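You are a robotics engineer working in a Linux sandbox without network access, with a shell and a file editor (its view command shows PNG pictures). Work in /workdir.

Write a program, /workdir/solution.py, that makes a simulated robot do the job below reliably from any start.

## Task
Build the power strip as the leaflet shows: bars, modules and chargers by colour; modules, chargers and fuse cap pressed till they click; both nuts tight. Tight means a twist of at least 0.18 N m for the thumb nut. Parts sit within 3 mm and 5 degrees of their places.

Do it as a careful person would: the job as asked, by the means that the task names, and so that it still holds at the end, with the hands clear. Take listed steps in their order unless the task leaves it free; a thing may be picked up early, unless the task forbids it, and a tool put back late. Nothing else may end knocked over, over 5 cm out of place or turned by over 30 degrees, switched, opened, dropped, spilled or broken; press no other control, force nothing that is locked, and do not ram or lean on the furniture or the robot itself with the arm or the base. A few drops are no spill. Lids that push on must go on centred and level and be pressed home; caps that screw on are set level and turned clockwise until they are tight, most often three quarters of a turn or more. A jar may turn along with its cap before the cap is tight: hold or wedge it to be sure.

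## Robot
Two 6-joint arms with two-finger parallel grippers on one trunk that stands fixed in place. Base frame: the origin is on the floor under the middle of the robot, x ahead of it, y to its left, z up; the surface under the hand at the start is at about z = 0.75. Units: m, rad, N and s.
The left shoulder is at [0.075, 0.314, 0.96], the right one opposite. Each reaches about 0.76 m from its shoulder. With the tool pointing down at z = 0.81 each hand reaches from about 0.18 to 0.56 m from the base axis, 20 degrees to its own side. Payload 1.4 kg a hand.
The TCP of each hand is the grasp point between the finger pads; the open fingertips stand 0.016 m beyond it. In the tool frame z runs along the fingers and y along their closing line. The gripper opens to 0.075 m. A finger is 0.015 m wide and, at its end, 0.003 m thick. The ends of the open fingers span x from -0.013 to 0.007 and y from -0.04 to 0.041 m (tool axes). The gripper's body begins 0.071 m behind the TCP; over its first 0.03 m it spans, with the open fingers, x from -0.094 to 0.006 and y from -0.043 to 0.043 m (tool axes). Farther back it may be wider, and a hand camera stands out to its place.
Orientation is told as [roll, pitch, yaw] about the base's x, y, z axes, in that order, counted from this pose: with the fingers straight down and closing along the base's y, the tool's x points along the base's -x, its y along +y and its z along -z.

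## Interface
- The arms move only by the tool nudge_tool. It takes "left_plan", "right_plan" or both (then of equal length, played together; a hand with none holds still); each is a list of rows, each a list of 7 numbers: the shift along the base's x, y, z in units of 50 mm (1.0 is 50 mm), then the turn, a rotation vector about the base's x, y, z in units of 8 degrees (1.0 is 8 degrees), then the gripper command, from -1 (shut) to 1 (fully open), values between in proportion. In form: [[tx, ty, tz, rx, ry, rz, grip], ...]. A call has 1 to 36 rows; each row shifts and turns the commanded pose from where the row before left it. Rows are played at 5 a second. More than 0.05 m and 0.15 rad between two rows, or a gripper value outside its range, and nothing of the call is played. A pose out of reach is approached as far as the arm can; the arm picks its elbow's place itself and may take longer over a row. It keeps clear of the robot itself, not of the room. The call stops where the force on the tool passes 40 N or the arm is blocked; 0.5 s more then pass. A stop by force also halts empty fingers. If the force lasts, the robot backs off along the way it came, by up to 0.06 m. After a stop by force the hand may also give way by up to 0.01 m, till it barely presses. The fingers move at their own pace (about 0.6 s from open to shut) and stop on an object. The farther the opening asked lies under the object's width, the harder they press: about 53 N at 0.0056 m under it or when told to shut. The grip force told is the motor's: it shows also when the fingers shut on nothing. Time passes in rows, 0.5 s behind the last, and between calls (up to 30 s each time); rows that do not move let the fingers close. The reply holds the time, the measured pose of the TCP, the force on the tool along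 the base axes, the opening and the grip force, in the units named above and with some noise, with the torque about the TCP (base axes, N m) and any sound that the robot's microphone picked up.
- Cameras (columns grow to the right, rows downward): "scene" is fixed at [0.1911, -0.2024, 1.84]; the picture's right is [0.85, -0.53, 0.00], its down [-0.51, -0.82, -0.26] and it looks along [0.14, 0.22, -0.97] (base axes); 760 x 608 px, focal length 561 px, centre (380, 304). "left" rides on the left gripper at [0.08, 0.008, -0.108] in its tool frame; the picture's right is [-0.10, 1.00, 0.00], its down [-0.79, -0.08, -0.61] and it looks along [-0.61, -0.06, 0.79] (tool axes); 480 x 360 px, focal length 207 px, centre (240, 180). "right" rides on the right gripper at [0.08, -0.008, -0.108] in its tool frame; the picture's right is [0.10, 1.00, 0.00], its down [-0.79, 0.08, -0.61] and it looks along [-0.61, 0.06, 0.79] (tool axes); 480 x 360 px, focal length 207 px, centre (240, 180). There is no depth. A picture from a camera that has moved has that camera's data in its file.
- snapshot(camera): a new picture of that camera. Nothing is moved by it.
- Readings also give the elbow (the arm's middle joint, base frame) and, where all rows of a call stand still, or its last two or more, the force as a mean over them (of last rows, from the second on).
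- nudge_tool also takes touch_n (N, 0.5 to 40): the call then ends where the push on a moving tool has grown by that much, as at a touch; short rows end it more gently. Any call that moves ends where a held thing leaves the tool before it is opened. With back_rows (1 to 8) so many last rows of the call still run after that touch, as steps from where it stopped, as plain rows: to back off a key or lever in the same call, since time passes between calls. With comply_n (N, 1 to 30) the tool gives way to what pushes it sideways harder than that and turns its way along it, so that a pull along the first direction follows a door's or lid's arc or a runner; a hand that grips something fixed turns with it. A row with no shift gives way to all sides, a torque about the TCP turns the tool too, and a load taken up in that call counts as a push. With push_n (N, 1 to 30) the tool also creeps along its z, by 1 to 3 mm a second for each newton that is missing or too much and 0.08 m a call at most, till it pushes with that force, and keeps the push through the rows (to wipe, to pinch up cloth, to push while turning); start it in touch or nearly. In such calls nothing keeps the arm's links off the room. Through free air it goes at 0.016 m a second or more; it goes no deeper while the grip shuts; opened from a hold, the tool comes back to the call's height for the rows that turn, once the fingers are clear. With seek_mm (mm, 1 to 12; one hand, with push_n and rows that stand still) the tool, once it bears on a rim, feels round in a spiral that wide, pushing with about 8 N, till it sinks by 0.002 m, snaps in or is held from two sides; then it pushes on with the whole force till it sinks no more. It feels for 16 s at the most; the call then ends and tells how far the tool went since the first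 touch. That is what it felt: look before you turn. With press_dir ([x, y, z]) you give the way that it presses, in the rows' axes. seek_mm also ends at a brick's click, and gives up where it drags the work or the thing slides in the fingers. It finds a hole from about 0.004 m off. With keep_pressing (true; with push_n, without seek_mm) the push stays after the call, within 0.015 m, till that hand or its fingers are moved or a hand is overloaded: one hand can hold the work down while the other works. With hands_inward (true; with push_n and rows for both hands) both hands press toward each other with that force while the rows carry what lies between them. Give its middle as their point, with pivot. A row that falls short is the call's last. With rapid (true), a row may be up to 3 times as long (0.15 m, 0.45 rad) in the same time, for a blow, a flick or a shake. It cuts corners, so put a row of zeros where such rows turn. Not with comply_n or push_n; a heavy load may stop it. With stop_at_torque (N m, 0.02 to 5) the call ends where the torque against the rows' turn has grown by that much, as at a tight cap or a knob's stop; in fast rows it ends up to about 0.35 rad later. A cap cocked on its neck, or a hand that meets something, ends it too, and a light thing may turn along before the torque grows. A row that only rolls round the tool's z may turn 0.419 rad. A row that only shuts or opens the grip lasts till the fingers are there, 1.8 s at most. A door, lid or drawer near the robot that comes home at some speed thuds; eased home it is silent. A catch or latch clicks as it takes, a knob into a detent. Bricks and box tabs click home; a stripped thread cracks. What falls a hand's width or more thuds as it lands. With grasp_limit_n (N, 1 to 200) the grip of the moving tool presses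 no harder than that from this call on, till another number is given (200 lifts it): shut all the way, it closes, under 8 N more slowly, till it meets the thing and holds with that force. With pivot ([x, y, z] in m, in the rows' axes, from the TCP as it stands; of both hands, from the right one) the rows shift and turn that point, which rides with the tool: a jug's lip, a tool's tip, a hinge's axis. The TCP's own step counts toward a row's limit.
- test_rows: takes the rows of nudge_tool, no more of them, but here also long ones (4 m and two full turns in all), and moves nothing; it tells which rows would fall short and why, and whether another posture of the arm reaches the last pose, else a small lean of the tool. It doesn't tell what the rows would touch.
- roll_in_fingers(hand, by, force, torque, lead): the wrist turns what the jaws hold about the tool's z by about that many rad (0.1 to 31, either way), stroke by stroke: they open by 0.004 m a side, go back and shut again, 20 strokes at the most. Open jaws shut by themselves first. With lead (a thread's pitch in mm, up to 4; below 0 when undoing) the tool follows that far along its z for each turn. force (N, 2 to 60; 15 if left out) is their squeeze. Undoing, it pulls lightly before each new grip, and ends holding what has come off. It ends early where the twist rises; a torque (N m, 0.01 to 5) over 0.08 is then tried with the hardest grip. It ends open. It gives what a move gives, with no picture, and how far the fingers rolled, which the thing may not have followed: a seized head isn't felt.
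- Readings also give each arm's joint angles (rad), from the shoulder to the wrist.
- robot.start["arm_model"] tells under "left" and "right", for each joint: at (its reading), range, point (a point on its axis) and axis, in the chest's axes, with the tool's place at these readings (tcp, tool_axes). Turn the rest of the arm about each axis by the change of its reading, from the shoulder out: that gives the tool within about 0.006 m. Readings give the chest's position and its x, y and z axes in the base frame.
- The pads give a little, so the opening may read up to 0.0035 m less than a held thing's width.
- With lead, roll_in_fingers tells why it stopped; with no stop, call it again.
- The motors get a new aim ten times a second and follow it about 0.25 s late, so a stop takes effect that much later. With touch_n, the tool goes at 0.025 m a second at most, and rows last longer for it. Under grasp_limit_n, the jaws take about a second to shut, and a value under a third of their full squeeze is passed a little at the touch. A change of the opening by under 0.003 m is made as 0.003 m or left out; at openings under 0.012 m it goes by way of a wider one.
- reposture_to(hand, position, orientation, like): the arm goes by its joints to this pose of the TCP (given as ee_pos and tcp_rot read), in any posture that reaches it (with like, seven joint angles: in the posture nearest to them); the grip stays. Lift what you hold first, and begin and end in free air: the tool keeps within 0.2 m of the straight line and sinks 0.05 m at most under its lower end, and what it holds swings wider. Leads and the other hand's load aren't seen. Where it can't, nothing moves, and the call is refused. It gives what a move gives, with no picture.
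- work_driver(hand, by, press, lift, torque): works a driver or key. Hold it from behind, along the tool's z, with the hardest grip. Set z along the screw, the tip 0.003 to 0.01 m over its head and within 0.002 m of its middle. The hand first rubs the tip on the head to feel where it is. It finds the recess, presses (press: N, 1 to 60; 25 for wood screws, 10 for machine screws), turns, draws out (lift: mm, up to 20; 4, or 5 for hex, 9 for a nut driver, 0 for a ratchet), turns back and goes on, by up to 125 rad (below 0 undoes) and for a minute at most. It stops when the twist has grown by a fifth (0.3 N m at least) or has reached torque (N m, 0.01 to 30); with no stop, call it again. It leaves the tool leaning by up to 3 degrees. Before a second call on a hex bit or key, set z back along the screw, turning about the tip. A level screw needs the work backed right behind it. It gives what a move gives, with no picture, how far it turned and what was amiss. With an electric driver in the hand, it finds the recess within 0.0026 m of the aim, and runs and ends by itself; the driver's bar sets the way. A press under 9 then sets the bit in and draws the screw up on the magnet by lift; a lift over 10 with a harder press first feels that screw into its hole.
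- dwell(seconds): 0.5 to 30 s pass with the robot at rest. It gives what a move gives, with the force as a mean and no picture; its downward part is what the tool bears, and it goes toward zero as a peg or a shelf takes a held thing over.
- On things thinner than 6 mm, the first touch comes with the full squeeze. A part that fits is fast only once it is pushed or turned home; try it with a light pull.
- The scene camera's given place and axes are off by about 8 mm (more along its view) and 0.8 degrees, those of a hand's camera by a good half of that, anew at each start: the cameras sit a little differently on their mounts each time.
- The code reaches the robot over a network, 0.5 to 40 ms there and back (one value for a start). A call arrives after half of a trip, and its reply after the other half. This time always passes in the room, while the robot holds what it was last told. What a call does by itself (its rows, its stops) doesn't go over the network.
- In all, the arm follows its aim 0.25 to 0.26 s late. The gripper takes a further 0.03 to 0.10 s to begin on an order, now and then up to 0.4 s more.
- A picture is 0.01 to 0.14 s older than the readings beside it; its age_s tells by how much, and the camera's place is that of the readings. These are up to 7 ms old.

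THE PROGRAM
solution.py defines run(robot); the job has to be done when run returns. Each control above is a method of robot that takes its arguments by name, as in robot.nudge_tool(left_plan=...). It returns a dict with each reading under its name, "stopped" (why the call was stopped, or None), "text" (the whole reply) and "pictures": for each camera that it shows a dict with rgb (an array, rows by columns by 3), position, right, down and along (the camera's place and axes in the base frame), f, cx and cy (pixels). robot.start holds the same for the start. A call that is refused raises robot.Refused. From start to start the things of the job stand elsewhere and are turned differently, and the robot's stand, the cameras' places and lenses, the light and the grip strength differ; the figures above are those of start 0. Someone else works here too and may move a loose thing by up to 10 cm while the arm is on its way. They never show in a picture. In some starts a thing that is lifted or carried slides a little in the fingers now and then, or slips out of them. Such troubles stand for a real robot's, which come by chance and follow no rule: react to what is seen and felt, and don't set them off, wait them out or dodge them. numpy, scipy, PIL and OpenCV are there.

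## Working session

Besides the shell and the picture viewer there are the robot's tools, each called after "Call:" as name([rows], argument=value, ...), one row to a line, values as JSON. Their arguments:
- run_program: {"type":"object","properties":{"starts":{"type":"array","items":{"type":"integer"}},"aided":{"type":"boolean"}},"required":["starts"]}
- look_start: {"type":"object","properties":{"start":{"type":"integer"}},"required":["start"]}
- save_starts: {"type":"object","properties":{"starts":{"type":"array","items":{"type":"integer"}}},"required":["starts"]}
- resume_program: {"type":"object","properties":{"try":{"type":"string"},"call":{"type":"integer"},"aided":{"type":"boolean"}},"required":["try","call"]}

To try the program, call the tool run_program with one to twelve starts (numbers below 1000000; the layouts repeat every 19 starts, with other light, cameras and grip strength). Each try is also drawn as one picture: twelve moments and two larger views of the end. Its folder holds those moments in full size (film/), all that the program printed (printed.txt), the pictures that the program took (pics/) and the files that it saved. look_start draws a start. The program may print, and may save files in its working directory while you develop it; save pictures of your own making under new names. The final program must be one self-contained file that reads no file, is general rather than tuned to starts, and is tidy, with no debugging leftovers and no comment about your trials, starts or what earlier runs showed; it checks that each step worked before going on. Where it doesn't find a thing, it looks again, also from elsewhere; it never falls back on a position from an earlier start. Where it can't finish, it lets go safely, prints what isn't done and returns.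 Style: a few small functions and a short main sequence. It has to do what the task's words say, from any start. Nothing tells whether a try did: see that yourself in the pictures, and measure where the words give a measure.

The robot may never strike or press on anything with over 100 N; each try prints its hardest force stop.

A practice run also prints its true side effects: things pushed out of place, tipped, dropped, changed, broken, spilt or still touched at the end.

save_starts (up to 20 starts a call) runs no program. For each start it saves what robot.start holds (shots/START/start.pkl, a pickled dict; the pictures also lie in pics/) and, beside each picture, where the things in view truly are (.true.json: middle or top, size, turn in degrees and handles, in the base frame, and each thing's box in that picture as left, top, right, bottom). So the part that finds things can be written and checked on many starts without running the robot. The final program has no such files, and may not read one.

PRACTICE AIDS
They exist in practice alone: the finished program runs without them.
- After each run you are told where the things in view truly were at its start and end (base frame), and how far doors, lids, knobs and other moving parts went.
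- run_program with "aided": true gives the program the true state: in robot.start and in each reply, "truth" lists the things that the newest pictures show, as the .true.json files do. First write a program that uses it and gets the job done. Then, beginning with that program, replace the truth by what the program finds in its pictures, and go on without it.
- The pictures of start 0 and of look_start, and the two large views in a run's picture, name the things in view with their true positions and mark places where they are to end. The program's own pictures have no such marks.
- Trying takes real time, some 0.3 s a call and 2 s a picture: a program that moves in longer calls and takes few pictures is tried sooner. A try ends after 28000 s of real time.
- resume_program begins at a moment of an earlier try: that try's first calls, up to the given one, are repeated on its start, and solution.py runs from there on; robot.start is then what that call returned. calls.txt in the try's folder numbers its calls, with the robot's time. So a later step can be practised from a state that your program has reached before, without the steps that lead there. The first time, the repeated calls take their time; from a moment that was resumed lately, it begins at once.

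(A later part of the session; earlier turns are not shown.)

```bash
cd /workdir && cat src/k_skills.py
```

```text
# ---------------------------------------------------------------- picking up and setting down

def backed(hand, height):
    """A tool pose drawn up along the fingers' faces."""
    return moved(hand, unit(Z - hand[2, 1] * hand[:3, 1]) * height)


def park(rig, arm):
    if not arm.held and size(gap(arm.where(), lookout(arm, *PARKED))[:3]) > 0.04:
        rig.follow(arm, route(rig.world, arm, lookout(arm, *PARKED)))


def travel(rig, arm, T):
    park(rig, rig.other(arm))
    rig.follow(arm, route(rig.world, arm, T), rest=2)


def distance(part, point):
    inside = apply(inv(part.where()), point)
    return size(inside - np.clip(inside, part.shape.low, part.shape.high))


def slips(part, eye=None):
    """How a part may have moved since it was last seen: it slides down and swings between the fingers, or is nudged on the table.

    Left out is what this eye could not tell: a hand sees its own bar edge on, the other one sees small parts
    from too far, and a shaded bar shows no ends."""
    if not isinstance(part.parent, Arm):
        return [] if part.parent else [np.diag(doubt((4, 4, 0), (0, 0, 1.5 if part.long else 6)) ** 2)]
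    slide = np.r_[part.parent.where()[2, :3] * [4 * MM, 0, 4 * MM], 0, 0, 0]
    swing = carried(PAD, part.local)[:, 4] * 6 * DEG
    if eye and (part.kind == "bar" if eye is part.parent else not part.long):
        return []
    if part.shape is SHADED_BAR:
        return [np.diag(doubt(0.2, 0.2) ** 2) + np.outer(swing, swing) / 4]
    return [np.diag(doubt((2 if part.long else 0.8, 0.3, 1.5), 0.5) ** 2) + np.outer(slide, slide) + np.outer(swing, swing)]


def look(rig, arm, *wanted):
    """Measures the wanted things and those near a hand in a new picture. Gives those that are where they should be.

    The fuse is too slim to be told from the fingers that hold it."""
    view, world = rig.view(arm), rig.world
    near = [p for p in world.parts if p.kind != "leaflet" and not (p.kind == "fuse" and p is arm.held)
            and (p in wanted or distance(p, arm.where()[:3, 3]) < 0.08)]
    for part in near:
        if part.shape is SHADED_BAR and part.parent is rig.other(arm):
            world.loosen(part, slips(part)[0] / 16)
    seen = [p for p in sorted(near, key=lambda p: p is not arm.held) if (world.see(arm, view, p, slips(p, arm)) or 0) >= p.proof]
    return seen + [part.parent for part in seen]


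def screened(arm):
    """Tells whether the robot's chest is in the way of a hand's camera."""
    return overhang(apply(arm.where(), SIGHT_LINE)) > 0.012


def sunk(world, part):
    """A part's pose, lowered onto whatever lies under it."""
    return raised(part.where(), -max(Relief(world, [part]).room(part.where()[None], part.shape.points, 0)[0], 0))


def view_from(rig, arm, T):
    arm.opening = OPEN
    travel(rig, arm, T)
    return rig.view(arm)


def examine(rig, part, record=0.6):
    """Looks at a dropped part from near by and from three sides. Tells whether it is there."""
    world, place, views = rig.world, apply(part.where(), part.shape.middle), []
    for side in (-80, 0, 80):
        posts = np.array([hand_pose(place + Z * height, side + yaw, pitch) @ shifted(z=-30)
                          for height in (0.03, 0.06) for yaw in (-25, 0, 25) for pitch in (-15, 5, 25, 45)])
        costs = hand_costs(rig.arms, Relief(world), raised(posts, -0.01), 0.06) + 50 * posts[:, 2, 3]
        if np.isfinite(costs.min()):
            views.append(view_from(rig, rig.arms[costs.min(1).argmin()], posts[costs.min(0).argmin()]))
    part.inspected, record = True, record - 0.15 * (part.kind == "fuse")
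    with world.looking_back():
        return not views or settle_on(world, views, part, with_tumbles(world, views, part, [(part.where(), doubt(2, 3))]), record)


def find_again(rig, part):
    """Looks for a part around where it was last, then from ever more places. After many failures it may lie on its side."""
    last, views = sunk(rig.world, part), []
    posts = [(arm, lookout(arm, *place)) for arm in rig.arms for place in other_lookouts()]
    posts.sort(key=lambda post: size(post[1][:3, 3] - last[:3, 3]))
    part.shape, part.inspected = SHAPES[part.name], False
    part.dropped = (part.dropped or len(part.failed) > 2) and last[0, 3] > 0 and not part.long
    for group, reach, record in ((posts[:4], 0.16, 0.6), (posts[4:8], 0.3, 0.55), (posts[8:], 0.3 if part.dropped else 2, 0.4)):
        views += [view_from(rig, *post) for post in sorted(group, key=lambda post: post[0].side)]
        if identify(rig, views, part, size(GRID - last[:2, 3]) < reach, [(last, doubt(mm, mm)) for mm in (2, 5, 10)]):
            if part.parent or not part.dropped or examine(rig, part, record):
                return
    part.parent, part.local = None, last
    raise Trouble("it was not found")


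def inspect(rig, arm, part):
    """Makes sure, from near by, that a part on its side does not lie the other way round."""
    part.inspected, before = True, part.where()
    if before[2, 2] < 0.5 and not part.long:
        guesses = [(T, lying_doubt(part, 4, 4)) for T in lookalikes(part, before)]
        views, known = [rig.view(arm)], rig.world.saved()
        if settle_on(rig.world, views, part, guesses) and size(gap(part.where(), before)[3:]) > 1:
            raise Trouble("it lies another way round")
        rig.world.restore(known)


def check_markings(rig, arm, module):
    """Makes sure that a module does not stand a quarter turn from how it was thought to."""
    view, T = rig.view(arm), inv(arm.where() @ arm.mount) @ module.where()
    if markings(view, module.shape, T @ turned(Z, 90)) > markings(view, module.shape, T) + 0.1:
        module.local = module.local @ turned(Z, 90)
        raise Trouble("it stands another way round")


def gape(world, part, hand, width):
    """How far the fingers can open around a part."""
    relief = Relief(world, [part])
    fitting = [extra for extra, margin in GAPES if relief.room(hand[None], fingers_at(width + extra), margin)[0] > 0]
    return min(width + max(fitting, default=GAPES[-1][0] + MM), OPEN)


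def let_go(rig, arm, part):
    arm.held = None
    rig.ease(arm)
    rig.grip(arm, gape(rig.world, part, arm.where(), arm.width + MM))
    rig.line(arm, backed(arm.where(), 0.045))


def approach(rig, arm, part, grasp, width):
    """Brings the open fingers around a part, looking at it on the way. The nearer finger keeps close to a flat bar's edge."""
    tips = apply(part.where() @ grasp, fingers_at(width + 0.025))[:, 2].min()
    clear = apply(part.where(), part.shape.corners)[:, 2].max() - tips + 6 * MM
    arm.opening = min(width + 0.025, OPEN)
    above = backed(part.where() @ grasp, clear + 0.02)
    travel(rig, arm, moved(above, X * overhang(apply(above, SIGHT_LINE))))
    if not part.inspected:
        inspect(rig, arm, part)
    for _ in range(2):
        if part not in look(rig, arm, part) and not screened(arm):
            rig.world.forget(part)
            raise Trouble("it is not where it was")
        if part.kind == "module" and not part.fallen():
            check_markings(rig, arm, part)
        arm.opening = gape(rig.world, part, part.where() @ grasp, width)
        hand = moved(part.where() @ grasp, X * (arm.opening / 2 - 12 * MM) * (width == BAR_HEIGHT))
        rig.reach(arm, backed(hand, clear), 1.5 * MM)
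    rig.reach(arm, hand, (2.5 if part.kind == "bar" else 1.2) * MM)
    if clear < 11 * MM:
        rig.line(arm, hand, press=3, learn=0)
        if width == BAR_HEIGHT and arm.where()[0, 3] > hand[0, 3] + 2 * MM:
            raise Trouble("a finger has come down on it")


def holds(arm):
    return arm.held and arm.width > max(arm.held_width - 5 * MM, 0.8 * MM)


def lever_out(rig, arm):
    """Levers a bar that is wedged in its rack up about its farther end, bit by bit till it lies flat between the pads."""
    end = -np.sign(inv(arm.held.local)[0, 3])
    pivot = arm.held.homes[-1] @ shifted(145 * end, 0, -9)
    hands = [pivot @ turned(Y, angle * end) @ inv(pivot) @ arm.where() for angle in np.arange(0, 19, 1.5)]
    for hand in hands:
        if arm.width > arm.held_width:
            rig.line(arm, moved(hand, X * 2 * (arm.width - arm.held_width)), 0.002, learn=0)
    rig.grip(arm, 0)
    lift(rig, arm, raised(hand, 0.01))


def lift(rig, arm, top):
    """Draws the held part up, ever harder if it sticks."""
    for pull in (0, 3, 6, 10, 15, 21):
        rig.line(arm, top, 0.006, press=-pull, learn=0)
        if arm.where()[2, 3] > top[2, 3] - 0.014:
            break
    else:
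        raise Trouble("it is stuck")
    if pull:
        rig.follow(arm, [arm.q], learn=0)


def pick(rig, arm, part, taken, held, width):
    world, giver, tips = rig.world, part.parent, not np.allclose(taken, held)
    part.taken, leans = part.where() @ taken, size(gap(taken, held)[3:]) > 14 * DEG
    approach(rig, arm, part, taken @ shifted(z=-6 * leans), width)
    if leans:
        rig.line(arm, part.where() @ taken, press=2, learn=0)
    look(rig, arm); told(part)  #D
    part.homes += [part.where()] * (giver not in rig.arms)
    for squeeze in (6,) if tips else (15, 200) if part.long and width != BAR_HEIGHT else (200,):
        rig.grip(arm, 0, squeeze)
    if not max(width - 4 * MM, MM) < arm.width < width + (6 if tips else 1.8 if part.kind == "bar" else 4) * MM:
        part.stuck += width == BAR_HEIGHT and bool(part.failed)
        raise Trouble("the fingers did not close on it")
    world.attach(part, arm, doubt((0.5, 4, 0.5), (40 if tips else 3, 1, 5)))
    world.expect(part, inv(held), doubt((50, 0.5, 50), (1, 50, 1)))
    arm.held, arm.held_width, part.shape = part, width, SHAPES[part.name]
    if giver in rig.arms:
        let_go(rig, giver, part)
    elif leans and arm.width > width:
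        lever_out(rig, arm)
    else:
        lift(rig, arm, raised(arm.where(), 0.03))
    if tips:
        rig.grip(arm, 0)
    if part not in look(rig, arm, part) and not ((part.long or part.kind == "fuse" or screened(arm)) and holds(arm)):
        raise Trouble("it is not held as it should be")
    told(part); note("in hand", gap(part.local, inv(held)), arm.width)  #D


def on_free_spots(rig, part, rests):
    """Poses at which a part rests in one of these ways, where it lies or where other parts lay."""
    spots = rig.spots + [T[:2, 3] for T in (part.homes[-1:] if part.parent else [part.where()])]
    stops = np.concatenate([pose([*spot, 0]) @ turned(Z, yaw) @ rests for spot in spots for yaw in range(0, 360, 15)])
    return list(stops[Relief(rig.world, [part]).room(stops, part.shape.points[::3], 4) > -MM])


def free_stops(rig, part):
    """Poses at which a part can be left for a while; for the plate, farther out on its stand."""
    tipped = part.parent is None and part.tipped()
    if part.kind == "plate" and part.parent is None and part.where()[0, 3] < CHEST_HIGH[0] + 0.07:
        return [moved(part.where(), X * out) for out in (0.02, 0.026, 0.032)]
    if part.long or part.kind == "fuse" and not tipped:
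        return []
    return on_free_spots(rig, part, [lying(part.shape, pose(axes=part.where()[:3, :3])) if tipped else usual_rests(part)[-1]])


def set_down(rig, arm, T):
    part = arm.held
    travel(rig, arm, raised(T, 0.02) @ inv(part.local))
    look(rig, arm)
    with suppress(Trouble):
        rig.reach(arm, raised(T, 5 * MM) @ inv(part.local), 1.5 * MM)
    rig.line(arm, T @ inv(part.local), 0.004, press=1.5, learn=0)
    part.shape = SHAPES[part.name]
    rig.world.put(part, None, T, lying_doubt(part, 3, 4))
    let_go(rig, arm, part)


def shove(rig, arm, part, grasp):
    """Pushes a flat bar a little away from the robot, clear of any low thing on which the nearer finger would stand."""
    approach(rig, arm, part, grasp, BAR_HEIGHT)
    start = arm.where()
    outward = start[:3, 1] * np.sign(start[0, 1]) * [1, 1, 0]
    for way in np.arange(12, 50, 4) * MM:
        rig.follow(arm, [arm.joints_for(moved(start, outward * way))], press=1.5, learn=0)
        pushed = max(gap(arm.where(), start)[:3] @ outward - (arm.width - BAR_HEIGHT) / 2, 0)
        if pushed > 6 * MM:
            break
    rig.world.put(part, None, moved(part.where(), outward * pushed * 0.8), lying_doubt(part, 4, 4))
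    rig.follow(arm, [arm.q], press=1.5, learn=0)


def offer(rig, part):
    """Lifts a bar that lies flat by its edges and holds it up tilted, so that the other hand can take it by its faces."""
    T = part.where()
    side = 1 if T[1, 3] > 0 else -1
    lying_ahead = turned(Z, 90 * np.sign(T[1, 0]) - heading(T[:3, 0])) @ pose(axes=T[:3, :3])
    meeting = pose([0.35, -0.06 * side, 0.87]) @ turned(Z, -50 * side) @ turned(Y, -45) @ lying_ahead
    arm, grasp, _ = cheapest_way(rig.world, part, Grasps(part, [45 * side * np.sign(T[1, 0])]), [meeting], [])
    if not part.homes and T[0, 3] < 0.57:
        shove(rig, arm, part, grasp[0])
    pick(rig, arm, part, *grasp)
    travel(rig, arm, meeting @ inv(part.local))
    return Grasps(part, [-10 * side * np.sign(T[1, 0])])


LEANS = np.array([hand_pose(Z * 0, 0, pitch) for pitch in range(-40, 56, 5)])


def put_away(rig, arm):
    """Sets the held part down where it came from or on a free spot: upright, or else so that it can be taken to be turned on."""
    part, stands, relief = arm.held, arm.held.kind in FALLEN_HOLDS, Relief(rig.world, [arm.held])
    tilted = on_free_spots(rig, part, [lying(part.shape, lean @ part.local) for lean in LEANS]) if stands else []
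    alike = [other for other in rig.kit if other is part or other.fitted and other.kind == part.kind == "bar"]
    homes = [home for other in alike for home in other.homes]
    stops = np.array([*homes, *free_stops(rig, part), *tilted])
    hands, tilts = stops @ inv(part.local), stands * tilt(stops)
    costs = hand_costs([arm], relief, hands, arm.width, 0.02)[0] + 0.3 * tilts
    again = [hand_costs(rig.arms, relief, hands[tilts > 55] @ PAD @ turned(Y, pitch) @ inv(PAD), arm.width, 0.045)
             for pitch in (-65, 65)]
    costs[tilts > 55] += np.min(again, (0, 1)).clip(0, 15)
    set_down(rig, arm, stops[costs.argmin()] if np.isfinite(costs.min()) else sunk(rig.world, part))


def turn_up(rig, part):
    """Takes up a fallen part, turns it as near to upright as the hand can, and lets it tip the rest of the way."""
    grasps = Grasps(part)
    grasps.costs += 0.6 * tilt(LEANS[:, None] @ np.linalg.inv(grasps.held)).min(0)
    arm, grasp, _ = cheapest_way(rig.world, part, grasps, [part.where()], [])
    pick(rig, arm, part, *grasp)
    put_away(rig, arm)
    note("TURNED", part.name, tilt(part.where()))  #D
    if not examine(rig, part):
        find_again(rig, part)


def roomiest_step(relief, part):
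    """The short step over the table that frees a part best and brings it within easier reach."""
    steps, lowest = np.c_[disc(0.05), np.zeros((16, 4))], apply(part.where(), part.shape.corners)[:, 2].min()
    ends = [many_moved(raised(part.where(), TABLE - lowest), steps * share) for share in (0.5, 1)]
    crowding = sum(relief.room(end, part.shape.points, margin) < -4 * MM for end in ends for margin in (0, 4, 7, 12, 18))
    return steps[np.argmin(crowding + 300 * (ends[1][:, 0, 3] - 0.42) ** 2 + RANDOM.random(len(steps)))]


def drag(rig, part):
    """Draws a part that no hand can take aside, with the shut fingertips pressed on its top."""
    relief, above = Relief(rig.world, [part]), pose(apply(part.where(), part.shape.middle) + Z) @ DOWN
    top, step = above[:3, 3] - Z * part.shape.cast(inv(above) @ part.where(), Z[None])[0], roomiest_step(relief, part)
    hands = np.array([hand_pose(top, yaw, pitch) @ shifted(z=-16) for yaw in range(-120, 121, 15) for pitch in range(0, 56, 5)])
    costs = hand_costs(rig.arms, relief, hands, 0, 0.02)
    if np.isfinite(costs.min()):
        arm, hand = rig.arms[costs.min(1).argmin()], hands[costs.min(0).argmin()]
        arm.opening = 0
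        travel(rig, arm, raised(hand, 0.02))
        rig.reach(arm, raised(hand, 0.01), 2 * MM)
        for T in (hand, moved(hand, step)):
            rig.line(arm, T, 0.004, press=3, learn=0)
        part.parent, part.local = None, moved(part.where(), step)
        rig.line(arm, raised(arm.where(), 0.03))
        find_again(rig, part)


def lose(rig, part):
    """Notes that a part has left the hand. Right over its seat it has dropped into it; else it has to be looked for."""
    if part.seat is not None and size(offset(rig, part, part.seat)[:3] * [1, 1, 0.1]) < 4 * MM:
        _, _, depth, pushes = FITS[part.kind]
        return rig.world.put(part, rig.chassis, raised(part.seat, depth * MM * (len(pushes) > 1)), doubt((1, 1, 3), 2))
    part.dropped = True
    rig.world.attach(part, None, doubt(1, 1))
    rig.world.forget(part)


def measure_held(rig, arm):
    """Measures the held part anew; a small one that does not show has slid far down."""
    part = arm.held
    part.shape = SHAPES[part.name]
    rig.world.attach(part, arm, slips(part)[0] * part.long)
    if part not in look(rig, arm, part) and not (part.long or part.kind == "fuse"):
        rig.world.put(part, arm, inv(arm.where()) @ raised(part.where(), -0.014), slips(part)[0])
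        look(rig, arm, part)


def free_hands(rig, for_good=False):
    """Empties the hands after trouble; a part that cannot be left on the table is kept for another try at its seat."""
    for arm in rig.arms:
        part = arm.held
        if holds(arm):
            measure_held(rig, arm)
            if for_good or part.seat is None or free_stops(rig, part) or part.kind == "bar" and len(part.failed) % 3 == 0:
                put_away(rig, arm)
        elif part or arm.opening == 0:
            if part:
                lose(rig, part)
            let_go(rig, arm, part)


# ---------------------------------------------------------------- putting in place

# For each kind: its height in place, how far above that it meets a rim, and is past it (mm), and the pushes that seat it (N).
CLICK = [14, 22, 29, 34, 34]
TIGHT = 0.36
FITS = {"bar": (17, 20, 4, [5]), "deck": (28, 41, 31, [4]), "module": (33.1, 4, 3, CLICK), "block": (33, 36, 28, [4]),
        "plate": (53, 16, 3, [6]), "nut": (63, 6, 3, [2]), "fuse": (49, 16, 14.5, [14, 22, 30, 30]), "cap": (61, 12, 2.8, CLICK),
        "charger": (61.4, 16, 13, CLICK)}


def seats(part, end=0):
    """The poses on the chassis at which a part is in its place."""
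    colour = "black" if part.kind in ("fuse", "cap") else part.name.split()[0]
    x, y = (0, BARS[colour]) if part.kind == "bar" else (BAYS.get(colour, end * STUD), 0)
    yaws = range(0, 360, {"deck": 360, "nut": 15, "fuse": 15, "cap": 15}.get(part.kind, 180))
    rolls = (0, 180) if part.kind == "bar" else (0,)
    return [shifted(x, y, FITS[part.kind][0]) @ turned(Z, yaw) @ turned(X, roll) for yaw in yaws for roll in rolls]


def offset(rig, part, seat):
    return gap(inv(rig.chassis.where()) @ part.where(), seat)


def holding_at(rig, part, seat, step):
    """The tool pose that holds a part this step away from its seat."""
    return rig.chassis.where() @ moved(seat, np.array(step)) @ inv(part.local)


def post_watcher(rig, arm, part, seat):
    """Brings the free hand's camera to where it sees a part go into its seat from the side."""
    place, worker = (rig.chassis.where() @ seat)[:3, 3], apply(holding_at(rig, part, seat, Z * 0), BULK_POINTS)
    y = arm.side * max(place[1] * arm.side + (0.22 if part.long else 0.17), (worker[:, 1] * arm.side).max() + 0.125, -0.02)
    arm.opening = 0.02
    posts = np.array([hand_pose([place[0] + 0.03 - pitch * 2 * MM, y, 0.89], -10 * arm.side, pitch) for pitch in (5, 15, 25, 35)])
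    travel(rig, arm, posts[reach_costs(arm, posts).argmin()])
    return arm


def watch_strip(rig, eyes, part):
    """Measures a part over the strip, and makes sure that the strip is where it was, or finds where it has been moved."""
    before = rig.world.saved()
    for spread in (0, 10, 30, 60):
        rig.world.loosen(rig.chassis, doubt((spread, spread, 0), (0, 0, spread / 10)))
        if all(rig.chassis in look(rig, eye, part, rig.chassis) for eye in eyes[::-1]):
            return
        rig.world.restore(before)
    if not any(rig.chassis in look(rig, eye, rig.chassis) for eye in eyes):
        raise Trouble("the chassis is not where it was")


def height_over(rig, part, seat):
    """How far a part's higher end is over its seat."""
    step = offset(rig, part, seat)
    return step[2] + abs(step[4]) * 0.135 * part.long


def astray(rig, part, seat):
    """How far a part's farther end is beside its seat."""
    step = np.abs(offset(rig, part, seat))
    return step[1] + step[5] * 0.135 * part.long


def press_home(rig, arm, eyes, seat, pushes):
    """Pushes the held part down ever harder. Tells whether it snapped in or, if it is not meant to, got all the way down."""
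    rig.line(arm, holding_at(rig, arm.held, seat, Z * 0), 0.005, press=1, learn=0)
    note("  off", offset(rig, arm.held, seat))  #D
    for push in pushes:
        if rig.follow(arm, [arm.q], rest=3, press=push, learn=0) or "snap" in rig.heard:
            break
    lowest = height_over(rig, arm.held, seat)
    for ease in (3, 0.5)[push < 10:]:
        rig.follow(arm, [arm.q], press=ease, learn=0)
    rebound = max(height_over(rig, arm.held, seat) - lowest, 0) * (arm.held.kind == "bar")
    rig.world.loosen(rig.chassis, doubt((1, 1, 0), (0, 0, 0.3)))
    for eye in eyes * (pushes is not CLICK):
        look(rig, eye, arm.held, rig.chassis)
    note("PRESSED", "snap" in rig.heard, push, offset(rig, arm.held, seat))  #D
    return "snap" in rig.heard if pushes is CLICK else height_over(rig, arm.held, seat) - rebound < 4 * MM


def shake(rig, arm, start):
    """Rubs a part that is caught on the studs to and fro, in ever new directions, while it presses lightly."""
    angles = start + np.arange(7) * 154 * DEG
    rig.follow(arm, [arm.q + arm.strain(4 * np.r_[np.cos(a), np.sin(a), 0, 0, 0, 0]) for a in angles] + [arm.q], press=2, learn=0)
    rig.world.loosen(rig.chassis, doubt((1, 1, 0), (0, 0, 0.3)))


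def search_step(rig, part, misses):
    """Where to try after so many misses: along a spiral that is as wide as the part's place is uncertain."""
    slopes = rig.world.relative(part, rig.chassis)[1][:2]
    stride = np.linalg.cholesky(slopes @ rig.world.cov @ slopes.T / 6 + np.eye(2) * (0.35 * MM) ** 2)
    return stride @ [np.cos(2.4 * misses), np.sin(2.4 * misses)] * np.sqrt(max(misses - 1, 0) * (1 + len(part.failed)))


def work_in(rig, arm, eyes, seat):
    """Lowers the held part into its seat; where it lands on a rim, it is lifted and tried at a new spot."""
    part, misses, stalls, last = arm.held, 0, 0, np.inf
    _, rim, depth, pushes = FITS[part.kind]
    hosts = [p for p in rig.kit if p.kind == "module" and p.fitted and abs(p.seat[0, 3] - seat[0, 3]) < part.shape.high[0]]
    seat = moved(seat, sum([offset(rig, host, host.seat)[:3] / len(hosts) for host in hosts], Z * 0) * [1, 1, 0])
    while misses < 14:
        felt = height_over(rig, part, seat)
        for eye in eyes:
            look(rig, eye, part, rig.chassis, *hosts)
        height = height_over(rig, part, seat)
        stalls = 0 if max(felt, height) < last - MM else stalls + 1
        inside = height < depth * MM or "snap" in rig.heard
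        if inside and press_home(rig, arm, eyes, seat, pushes):
            return
        blocked = bool(inside or stalls > 1 or stalls and arm.force[2] > 1.8)
        misses, depth = misses + blocked, max(height / MM - 1, 3 * (pushes is not CLICK)) if inside else depth + 0.3 * blocked
        if blocked and part.kind == "bar" and height > 15 * MM:
            seat = moved(seat, X * np.clip(offset(rig, part, seat)[4] / DEG * 3, -1.7, 1.7) * MM)
        rise = 5 * MM if blocked else -max((4 + 3 * stalls) * MM, 0.6 * (height - rim * MM))
        aside = search_step(rig, part, misses)
        if blocked and part.kind == "plate" and height < 13 * MM and misses % 4:
            shake(rig, arm, misses)
        else:
            rig.follow(arm, arm.joints_for([holding_at(rig, part, seat, [*aside, height + rise * share]) for share in (0.5, 1)]),
                       learn=0.5 if height + rise > (rim + 2) * MM else np.array([0.4, 0.4, 0, 0, 0, 0.4]) * (not stalls))
        last = np.inf if blocked else height
        note("  off", round(height * 1e3, 1), offset(rig, part, seat), aside * 1e3, blocked, arm.force)  #D
    raise Trouble("it does not go in")


def sits(rig, eyes, part, seat):
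    """Tells whether a part that has been let go shows in its seat."""
    if part.kind == "fuse":
        rig.world.put(part, rig.chassis, seat, doubt(1, 2))
    seen = any([part in look(rig, eye, part) for eye in eyes])
    note("PLACED", part.name, seen, offset(rig, part, seat)); told(part); told(rig.chassis)  #D
    off = np.hypot(astray(rig, part, seat), 0.75 * offset(rig, part, seat)[2])
    return seen and off < (2.4 if part.kind == "bar" else 3.3) * MM


def fit(rig, arm, part, seat):
    """Puts the held part into its seat, lets go, and checks that it has stayed there."""
    inject(rig, arm, part, holding_at(rig, part, seat, Z * (FITS[part.kind][1] + 25) * MM))  #D
    travel(rig, arm, holding_at(rig, part, seat, Z * (FITS[part.kind][1] + 25) * MM))
    eyes, rig.heard = [arm, post_watcher(rig, rig.other(arm), part, seat)], ""
    keep("over " + part.name, rig)  #D
    watch_strip(rig, eyes, part)
    if part.kind == "bar":
        part.shape, part.measured_in = SHADED_BAR, None
    work_in(rig, arm, eyes, seat)
    if part.kind == "bar" and astray(rig, part, seat) > 2 * MM:
        raise Trouble("it has missed its clips")
    part.fitted = FITS[part.kind][3] is CLICK
    rig.world.attach(part, rig.chassis, doubt(1.5, 2))
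    let_go(rig, arm, part)
    if not (sits(rig, eyes, part, seat) or part.fitted):
        raise Trouble("it does not sit in its place")
    spins = part.kind in ("nut", "fuse", "cap")
    rig.world.expect(part, seat, doubt(1, (0.3, 0.3, 30)) if spins else doubt((1, 0.8, 0.3), (0.3, 0.3, 1)))
    part.fitted = True


def twist_home(rig, arm):
    """Twists ever harder; tells whether what is held withstands the twist of a tight nut."""
    for twist in np.arange(0.5, 1.5, 0.1):
        rig.follow(arm, [arm.q], rest=2, press=2, twist=twist, learn=0)
        if arm.torque[2] > TIGHT:
            return True
    return False


def tighten(rig, nut):
    """Screws a nut down by quarter turns till it is tight."""
    stroke = np.array([turned(Z, -angle) for angle in np.arange(0, 106, 7.5)])
    grasps = np.array([shifted(z=8) @ turned(Z, yaw) @ turned(Y, -pitch) @ DOWN @ inv(PAD)
                       for yaw in np.arange(22.5, 360, 45) for pitch in range(-10, 41, 5)])
    costs = np.array([reach_costs(arm, nut.where() @ stroke[:, None] @ grasps, 0.01).clip(0, 99).mean(0) for arm in rig.arms])
    arm, grasp = rig.arms[costs.min(1).argmin()], grasps[costs.min(0).argmin()]
    approach(rig, arm, nut, grasp, 26.4 * MM)
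    joints, opening = arm.joints_for(nut.where() @ stroke[:13] @ grasp), arm.opening
    rig.world.put(nut, rig.chassis, raised(nut.seat, -5.5 * MM), doubt((0.5, 0.5, 2), (0.3, 0.3, 15)))
    for _ in range(50):
        rig.grip(arm, 0)
        nut.strokes += 1
        if rig.follow(arm, joints[1:], press=2, learn=0, stop_at_torque=0.15) and twist_home(rig, arm):
            rig.follow(arm, [arm.q], learn=0)
            note("TIGHT", _, arm.torque[2])  #D
            if nut.strokes < 12:
                raise Trouble("it jams on its thread")
            return let_go(rig, arm, nut)
        rig.grip(arm, opening)
        rig.follow(arm, joints[size(joints - arm.q).argmin()::-1], learn=0.3)
    nut.fitted = False
    raise Trouble("it does not get tight")


def fetch(rig, part, places):
    """Takes a part up so that it can be brought to one of its places, if need be after setting it down and taking it anew."""
    part.seat, part.fitted = None, False
    for _ in range(6):
        if part.fallen():
            turn_up(rig, part)
            continue
        grasps = offer(rig, part) if part.kind == "bar" and part.tipped() else Grasps(part)
        stops = free_stops(rig, part)
        arm, grasp, index = cheapest_way(rig.world, part, grasps, [rig.chassis.where() @ seat for seat in places], stops)
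        pick(rig, arm, part, *grasp)
        if index < len(places):
            return places[index]
        set_down(rig, arm, stops[index - len(places)])
    raise Trouble("it cannot be taken the right way round")
```

```bash
cd /workdir && cat src/g_motion.py src/j_survey.py src/f_world.py
```

```text
# ---------------------------------------------------------------- moving

# The upward force (N) beyond which a hand surely bears on something.
BEARING = 5


class Trouble(Exception):
    """A step did not work."""


def lerp(start, end, stride, swing=6 * DEG):
    """Poses along the straight way, without its start."""
    step = gap(end, start)
    count = int(max(1, np.ceil(size(step[:3]) / stride), np.ceil(size(step[3:]) / swing)))
    return [moved(start, step * (k + 1) / count) for k in range(count)]


class Rig:
    """The robot together with what is known of its surroundings."""

    def __init__(self, robot):
        self.robot, self.world = robot, World(robot.start)
        self.arms, self.chassis, self.blank = self.world.arms, self.world.add("chassis"), self.world.saved()
        self.heard, self.kit, self.spots = "", [], []

    def other(self, arm):
        return self.arms[arm.side > 0]

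    def send(self, arm, steps, **options):
        grip = float(np.clip(2 * arm.opening / OPEN - 1, -1, 1))
        rows = [[*map(float, (step / doubt(50, 8)).round(5)), grip] for step in steps]
        try:
            reply = self.robot.nudge_tool(**{arm.name + "_plan": rows}, **options)
        except self.robot.Refused as refusal:
            arm.aim = arm.felt_aim()
            raise Trouble(f"a move was refused: {refusal}")
        self.world.read(reply)
        self.heard += reply["text"]
        return reply

    def play(self, arm, aims, rest=1, **options):
        """Sends the arm's aim through these poses, then rests for some rows. Gives why it stopped early, if it did."""
        steps = [gap(b, a) for a, b in zip([arm.aim] + aims, aims)] + [np.zeros(6)] * rest
        arm.aim = ([arm.aim] + aims)[-1]
        for first in range(0, len(steps), 36):
            reply = self.send(arm, steps[first:first + 36], **options)
            if reply["stopped"] or "out of reach" in reply["text"]:
                self.send(arm, [np.zeros(6)] * 2)
                arm.aim, arm.trim = arm.felt_aim(), np.zeros(6)
                break
        played(arm, steps, options, reply)  #D
        other = self.other(arm)
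        if "meet the other arm" in reply["text"] and not other.held:
            self.line(other, moved(other.where(), Y * other.side * 0.03))
        return reply["stopped"]

    def follow(self, arm, joints, rest=1, press=0.0, twist=0.0, learn=0.5, **stop):
        """Moves through these joint angles, aiming ahead by what friction takes, a downward push (N) and a clockwise twist (N m).

        Tells whether it was stopped, which is only to be expected while it pushes."""
        aims, way, strain = [arm.aim], 0, arm.strain(np.r_[-press * Z, -twist * Z])
        for before, q in zip([arm.q, *joints], joints):
            way = np.clip(way + (q - before) / (0.5 * FRICTION), -1, 1)
            aim = moved(forward(arm.side, q + way * FRICTION + strain), arm.trim)
            aims += lerp(aims[-1], aim, 0.012 if press else 0.049, 0.149)
        stopped = self.play(arm, aims[1:], rest, **stop)
        if stopped and press <= 0:
            raise Trouble("the arm was stopped")
        if arm.force[2] < BEARING:
            arm.trim = np.clip(arm.trim + learn * gap(forward(arm.side, joints[-1]), arm.reading), -doubt(20, 5), doubt(20, 5))
        return bool(stopped)

    def line(self, arm, T, stride=0.012, **options):
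        self.follow(arm, arm.joints_for(lerp(arm.where(), T, stride)), **options)

    def ease(self, arm):
        """Takes back the push of a hand that bears on something, and tells whether it did."""
        bears = arm.force[2] > BEARING
        if bears:
            self.follow(arm, [arm.q], learn=0)
        return bears

    def reach(self, arm, T, tolerance=0.8 * MM):
        """Moves straight to a pose, and corrects what is left."""
        for allowed in tolerance * np.array([1, 1, 1, 1.3, 1.7, 2.5]):
            if size(gap(T, arm.where()) * [1, 1, 0.5, 0.05, 0.05, 0.05]) < allowed:
                return
            self.line(arm, T)
            note("  miss", gap(arm.where(), T))  #D
            if self.ease(arm) and size(gap(T, arm.where())[:3]) > tolerance:
                break
        raise Trouble("the hand cannot get there")

    def swing(self, arm, T, rest=1):
        """Moves by the joints."""
        goal = arm.joints_for(T)
        count = int(np.abs((goal - arm.q) * [2, 2, 2, 1.3, 1.3, 1]).max() / 0.12) + 1
        self.follow(arm, np.linspace(arm.q, goal, count + 1)[1:], rest)

    def grip(self, arm, opening, squeeze=200):
        arm.opening = opening
        self.play(arm, [], 2, grasp_limit_n=squeeze)

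    def view(self, arm):
        picture = self.robot.snapshot(camera=arm.name)["pictures"][arm.name]
        shot(self, arm, picture)  #D
        return View(picture, arm, self.world.postures())


# ---------------------------------------------------------------- looking around

# Where the left hand looks from (x, y, z, yaw, pitch); the right hand mirrors it.
LOOKOUTS = [(0.29, 0.46, 0.93, 0, -6), (0.43, 0.46, 0.93, 10, 6), (0.55, 0.42, 0.93, 10, 20), (0.53, 0.22, 0.93, 0, 14),
            (0.41, 0.29, 0.93, 0, 0), (0.29, 0.26, 0.93, 0, -6), (0.32, 0.08, 0.94, 0, -4), (0.46, 0.08, 0.94, -10, 10)]
PARKED = (0.26, 0.48, 0.95, 20, 0)
KIT = ["deck", "face plate", "red module", "blue module", "green module", "black module", "grey module",
       "end block", "end block", "brown bar", "green bar", "blue bar", "fuse cap", "leaflet", "thumb nut", "thumb nut",
       "white module", "red charger", "blue charger", "charger holder", "fuse holder", "fuse", "white charger"]
RANDOM = np.random.default_rng(0)


def lookout(arm, x, y, z, yaw, pitch):
    return hand_pose([x, arm.side * y, z], arm.side * yaw, pitch)


def other_lookouts():
    return LOOKOUTS + RANDOM.uniform(-1, 1, (len(LOOKOUTS), 5)) * (0.02, 0.03, 0.02, 20, 0) - (0, 0, 0.01, 0, 0)


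def find_chassis(rig, arm, views):
    """Finds the chassis in one arm's views, which also measures that arm's errors."""
    world, chassis = rig.world, rig.chassis
    for view in views[::-1]:
        before = world.saved()
        for _, T in likely_poses(world, [view], chassis.shape, *usual_rests(chassis))[:1]:
            if chassis not in world.parts:
                world.put(chassis, None, T, doubt((50, 50, 0.1), (0.02, 0.02, 20)))
            world.hint(arm, chassis, T, doubt(7, 4))
            others = [other for other in views if other is not view]
            if (world.see(arm, view, chassis) or 0) > 0.55 and agreement(world, others, chassis, 9) > 0.6:
                return True
        world.restore(before)
    return False


def survey(rig, arm, places):
    """Looks over one half of the table, and measures the hand camera's place and the arm's errors on the way."""
    views = []
    for place, opening in zip(places, [OPEN, 0.055, 0.035, 0.015] * 2):
        arm.opening = opening
        rig.swing(arm, lookout(arm, *place), rest=2)
        views.append((rig.view(arm), arm.width))
    arm.mount, views = fit_mount(views, arm.mount)[0], [view for view, _ in views]
    with rig.world.looking_back():
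        if not find_chassis(rig, arm, views):
            raise Trouble("the chassis was not found")
    (x, y), share = rig.chassis.where()[:2, 3], 1
    for ahead, aside, *rest in ((-0.03, 0.10, 0.88, -80, 10), (-0.05, 0.02, 0.90, -130, 5), (-0.03, 0.12, 0.88, 45, 5)):
        T = lookout(arm, min(x + ahead, 0.47), max(y * arm.side + aside, 0.06), *rest)
        if joint_room(arm.joints_for(T)) > 0:
            rig.swing(arm, T, rest=2)
            views.append(rig.view(arm))
            share = rig.world.see(arm, views[-1], rig.chassis) or share
    if share < 0.5:
        raise Trouble("the chassis is not where it was")
    rig.swing(arm, lookout(arm, *PARKED))
    return views


def holder_guesses(world, holder):
    """Where the chargers' holder may be, to judge by those that stand in it."""
    standing = [part.where() for part in world.parts if part.kind == "charger" and part.where()[2, 2] > 0.9]
    return [(pose([*T[:2, 3], TABLE]) @ turned(Z, heading(T[:3, 0])) @ shifted(x), lying_doubt(holder, 4, 15))
            for T in standing for x in (-58, 0, 58)]


def find_dropped_fuse(world, views, fuse, region):
    """Finds the fuse lying on the table, with the end that will be gripped toward the robot, or else standing on end."""
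    fuse.shape, spread = FALLEN_FUSE, lying_doubt(fuse, 2.5, 6)
    prints = likely_poses(world, views, FUSE_PRINT, lying(FUSE_PRINT), region, unknown(world, views))[:3]
    flat = [(T @ turned(Z, 180 * (T[0, 0] > 0.25)) @ shifted(-16, 0, 3.1) @ turned(Y, 90), spread) for _, T in prints]
    upright = [(fuse.homes[0], spread), *guesses_in(world, views, fuse, [lying(fuse.shape)], region, spread)]
    return settle_on(world, views, fuse, flat[:1], 0.62) or settle_on(world, views, fuse, flat + upright, 0.3)


def find_fuse(rig, views, fuse, region):
    """Finds the fuse by its holder."""
    holder = rig.kit[KIT.index("fuse holder")]
    if holder in rig.world.parts and not fuse.failed or identify(rig, views, holder, region):
        rig.world.put(fuse, holder, shifted(z=3), doubt(0.3, 1))
    return fuse in rig.world.parts


def identify(rig, views, part, region=True, hunches=()):
    """Finds a part of the kit in the views, by a search of a region of the table or at one of the hunches."""
    world, region = rig.world, beside(rig.chassis) & region
    world.forget(part)
    with world.looking_back():
        if part.name == "leaflet":
            return find_leaflet(world, views, part)
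        if part.name == "fuse":
            if part.dropped and len(part.failed) % 4 != 3:
                return find_dropped_fuse(world, views, part, region)
            return find_fuse(rig, views, part, region)
        if part.name == "charger holder" and settle_on(world, views, part, holder_guesses(world, part)):
            return True
        guesses = [*hunches, *guesses_in(world, views, part, usual_rests(part), region, lying_doubt(part, 6, 10))]
        if part.failed:
            guesses += guesses_in(world, views, part, fallen_rests(part), region, lying_doubt(part, 6, 10, 6))
            guesses += leaning_on(rig.chassis, part)
        if not part.dropped:
            return settle_on(world, views, part, guesses)
        on_top = [raised(fallen_rests(part)[0], height) for height in (0.016, 0.045)]
        guesses += guesses_in(world, views, part, on_top, region, doubt(6, 6), masked=False)
        return settle_on(world, views, part, with_tumbles(world, views, part, guesses), 0.3)


def take_stock(rig):
    """Measures both arms and finds the parts of the kit."""
    places = other_lookouts() if rig.kit else LOOKOUTS
    rig.world.restore(rig.blank)
    rig.kit = [rig.world.add(name) for name in KIT]
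    for arm in rig.arms:
        rig.swing(arm, lookout(arm, *PARKED))
    views = [view for arm in rig.arms for view in survey(rig, arm, places)]
    for part in rig.kit * 2:
        if part not in rig.world.parts:
            identify(rig, views, part)
    rig.spots = [part.where()[:2, 3] for part in rig.world.parts if part.kind in ("module", "block")]


# ---------------------------------------------------------------- what is known

class Part:
    """A thing, with its pose on its parent: the table (None), the chassis or an arm."""

    def __init__(self, name):
        self.name, self.kind, self.shape = name, name.split()[-1], SHAPES[name]
        self.parent, self.local, self.slot, self.measured_in = None, np.eye(4), None, None
        self.long, self.homes, self.taken, self.seat, self.failed = self.shape.high[0] > 0.06, [], np.eye(4), None, []
        self.inspected, self.dropped, self.fitted, self.stuck, self.strokes = False, False, False, 0, 0

    @property
    def proof(self):
        """The share of its edges that has to show; less for pale things."""
        return 0.35 if self.name.startswith("white") or self.shape is FALLEN_FUSE else 0.5

    def where(self):
        return self.parent.where() @ self.local if self.parent else self.local

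    def tipped(self):
        return abs(self.where()[2, 2]) < 0.5

    def fallen(self):
        return self.kind in FALLEN_HOLDS and tilt(self.where()) > 35

    def slopes(self, count):
        above = self.parent.where() if self.parent else np.eye(4)
        slopes = carried(above, self.where()) @ self.parent.slopes(count) if self.parent else np.zeros((6, count))
        slopes[:, self.slot] = both(above[:3, :3])
        return slopes

    def absorb(self, step):
        self.local = moved(self.local, step)


class World:
    """A Kalman filter over the errors of both arms and the poses of all parts."""

    def __init__(self, start):
        self.cov, self.parts = np.zeros((0, 0)), []
        self.arms = [self.enrol(Arm(name, start), Arm.ERRORS) for name in ("left", "right")]

    def enrol(self, item, spread):
        item.slot = len(self.cov) + np.arange(len(spread))
        self.cov = np.pad(self.cov, (0, len(spread)))
        self.cov[item.slot, item.slot] = spread ** 2
        return item

    def add(self, name):
        return self.enrol(Part(name), np.zeros(6))

    def loosen(self, item, spread, keep=1.0):
        """Makes a part's pose, or an arm's passing error, less certain by standard deviations or by a covariance."""
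        slot = item.slot[-6:]
        self.cov[slot] *= keep
        self.cov[:, slot] *= keep
        self.cov[np.ix_(slot, slot)] += np.diag(spread ** 2) if spread.ndim == 1 else spread

    def put(self, part, parent, local, spread):
        self.forget(part)
        self.parts.append(part)
        part.parent, part.local, part.measured_in = parent, local, None
        self.loosen(part, spread, keep=0)

    def forget(self, part):
        self.parts = [other for other in self.parts if other is not part]

    def relative(self, part, frame, offset=np.eye(4)):
        """A part's pose seen from a frame (an arm, a part or the table), and its slopes over the filter's state."""
        origin, T, slopes = frame.where() if frame else np.eye(4), part.where(), part.slopes(len(self.cov))
        if frame:
            slopes = slopes - carried(origin, T) @ frame.slopes(len(self.cov))
        return inv(origin @ offset) @ T, both((origin @ offset)[:3, :3].T) @ slopes

    def attach(self, part, parent, spread):
        change = np.eye(len(self.cov))
        part.local, change[part.slot] = self.relative(part, parent)
        part.parent, part.measured_in, self.cov = parent, None, change @ self.cov @ change.T
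        self.loosen(part, spread)

    def correct(self, slopes, information, pull):
        gain = self.cov @ slopes.T @ np.linalg.inv(np.eye(6) + information @ slopes @ self.cov @ slopes.T)
        self.cov = self.cov - gain @ information @ slopes @ self.cov
        self.cov = (self.cov + self.cov.T) / 2
        for item in self.arms + self.parts:
            item.absorb((gain @ pull)[item.slot])

    def expect(self, part, local, spread):
        """Takes in that a part must lie near this pose on its parent."""
        self.correct(np.eye(len(self.cov))[part.slot], np.diag(spread ** -2), gap(local, part.local) / spread ** 2)

    def read(self, reply):
        for arm in self.arms:
            before, force = arm.reading, arm.force
            arm.read(reply)
            way = size(gap(arm.reading, before) * [1, 1, 1, 0.2, 0.2, 0.2]) + abs(arm.force[2] - force[2]) * MM
            keep = np.exp(-way / 0.08)
            arm.error[-6:] *= keep
            self.loosen(arm, Arm.ERRORS[-6:] * np.sqrt(1 - keep ** 2 + min(way / (5 * MM), 0.3)), keep)

    def saved(self):
        return self.cov.copy(), [arm.error.copy() for arm in self.arms], [(p, p.parent, p.local) for p in self.parts]

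    def restore(self, saved):
        self.cov, self.parts = saved[0].copy(), [part for part, _, _ in saved[2]]
        for arm, error in zip(self.arms, saved[1]):
            arm.error = error.copy()
        for part, parent, local in saved[2]:
            part.parent, part.local = parent, local

    def postures(self):
        return [(arm.reading, arm.q, arm.play, arm.width) for arm in self.arms]

    def recall(self, postures):
        """Sets the arms as they stood at another moment, to use a picture from then."""
        for arm, posture in zip(self.arms, postures):
            arm.reading, arm.q, arm.play, arm.width = posture
            arm.error[-6:] = 0
            self.loosen(arm, Arm.ERRORS[-6:], keep=0)

    @contextmanager
    def looking_back(self):
        now = self.postures()
        try:
            yield
        finally:
            self.recall(now)

    def hint(self, arm, part, T, spread):
        """Takes in that a part shows near T as reckoned by this arm."""
        local, slopes = self.relative(part, arm)
        self.correct(slopes, np.diag(spread ** -2), gap(inv(arm.where()) @ T, local) / spread ** 2)

    def scene(self, camera, without=None):
        """All shapes with their poses in a camera's frame."""
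        robot = [(shape, arm.where() @ T) for arm in self.arms for shape, T in arm.hand()] + [(CHEST, np.eye(4))]
        return [(shape, inv(camera) @ T) for shape, T in robot + [(p.shape, p.where()) for p in self.parts if p is not without]]

    def see(self, arm, view, part, slips=()):
        """Updates a part from a picture and gives the share of its edges found; None where it is out of sight.

        Slips are covariances of further ways it may have moved, taken on only where they fit the picture clearly better."""
        T, slopes = self.relative(part, arm, arm.mount)
        others = self.scene(arm.where() @ arm.mount, part)
        edges = visible_edges(view, part.shape, T, others)
        if len(edges.points) < min(len(part.shape.points) / 30, 60):
            return None
        spread, own = slopes @ self.cov @ slopes.T, slopes[:, part.slot]
        range_error = T[:3, 3] * size(T[:3, 3]) / view.focal / np.ptp(part.shape.body, axis=0).max()
        floor = np.diag(doubt(0.12, 0.04) ** 2) + np.pad(np.outer(range_error, range_error), (0, 3))
        steady, share, evidence = fit_shape(view, part.shape, T, spread + floor, others)
        taken = np.zeros(6)
        for slip in slips if share < 0.85 else ():
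            slipped, other, found = fit_shape(view, part.shape, T, spread + floor + own @ slip @ own.T, others)
            shift = ((view.pixels(apply(slipped, edges.points)) - view.pixels(apply(steady, edges.points))) * edges.across).sum(1)
            if other > share + 0.08 and (part.parent is None or share < part.proof or np.abs(shift).max() > 2):
                share, evidence, taken = other, found, slip
        if share >= part.proof and (part.measured_in is not arm or taken.any()):
            part.measured_in = arm if part.parent is arm else part.measured_in
            self.loosen(part, taken)
            soften = np.linalg.inv(np.eye(6) + evidence[0] @ floor)
            self.correct(slopes, soften @ evidence[0], soften @ evidence[1])
        note("see", arm.name, part.name, len(edges.points), round(share, 2), taken.any(), gap(self.relative(part, arm, arm.mount)[0], T))  #D
        return share
```

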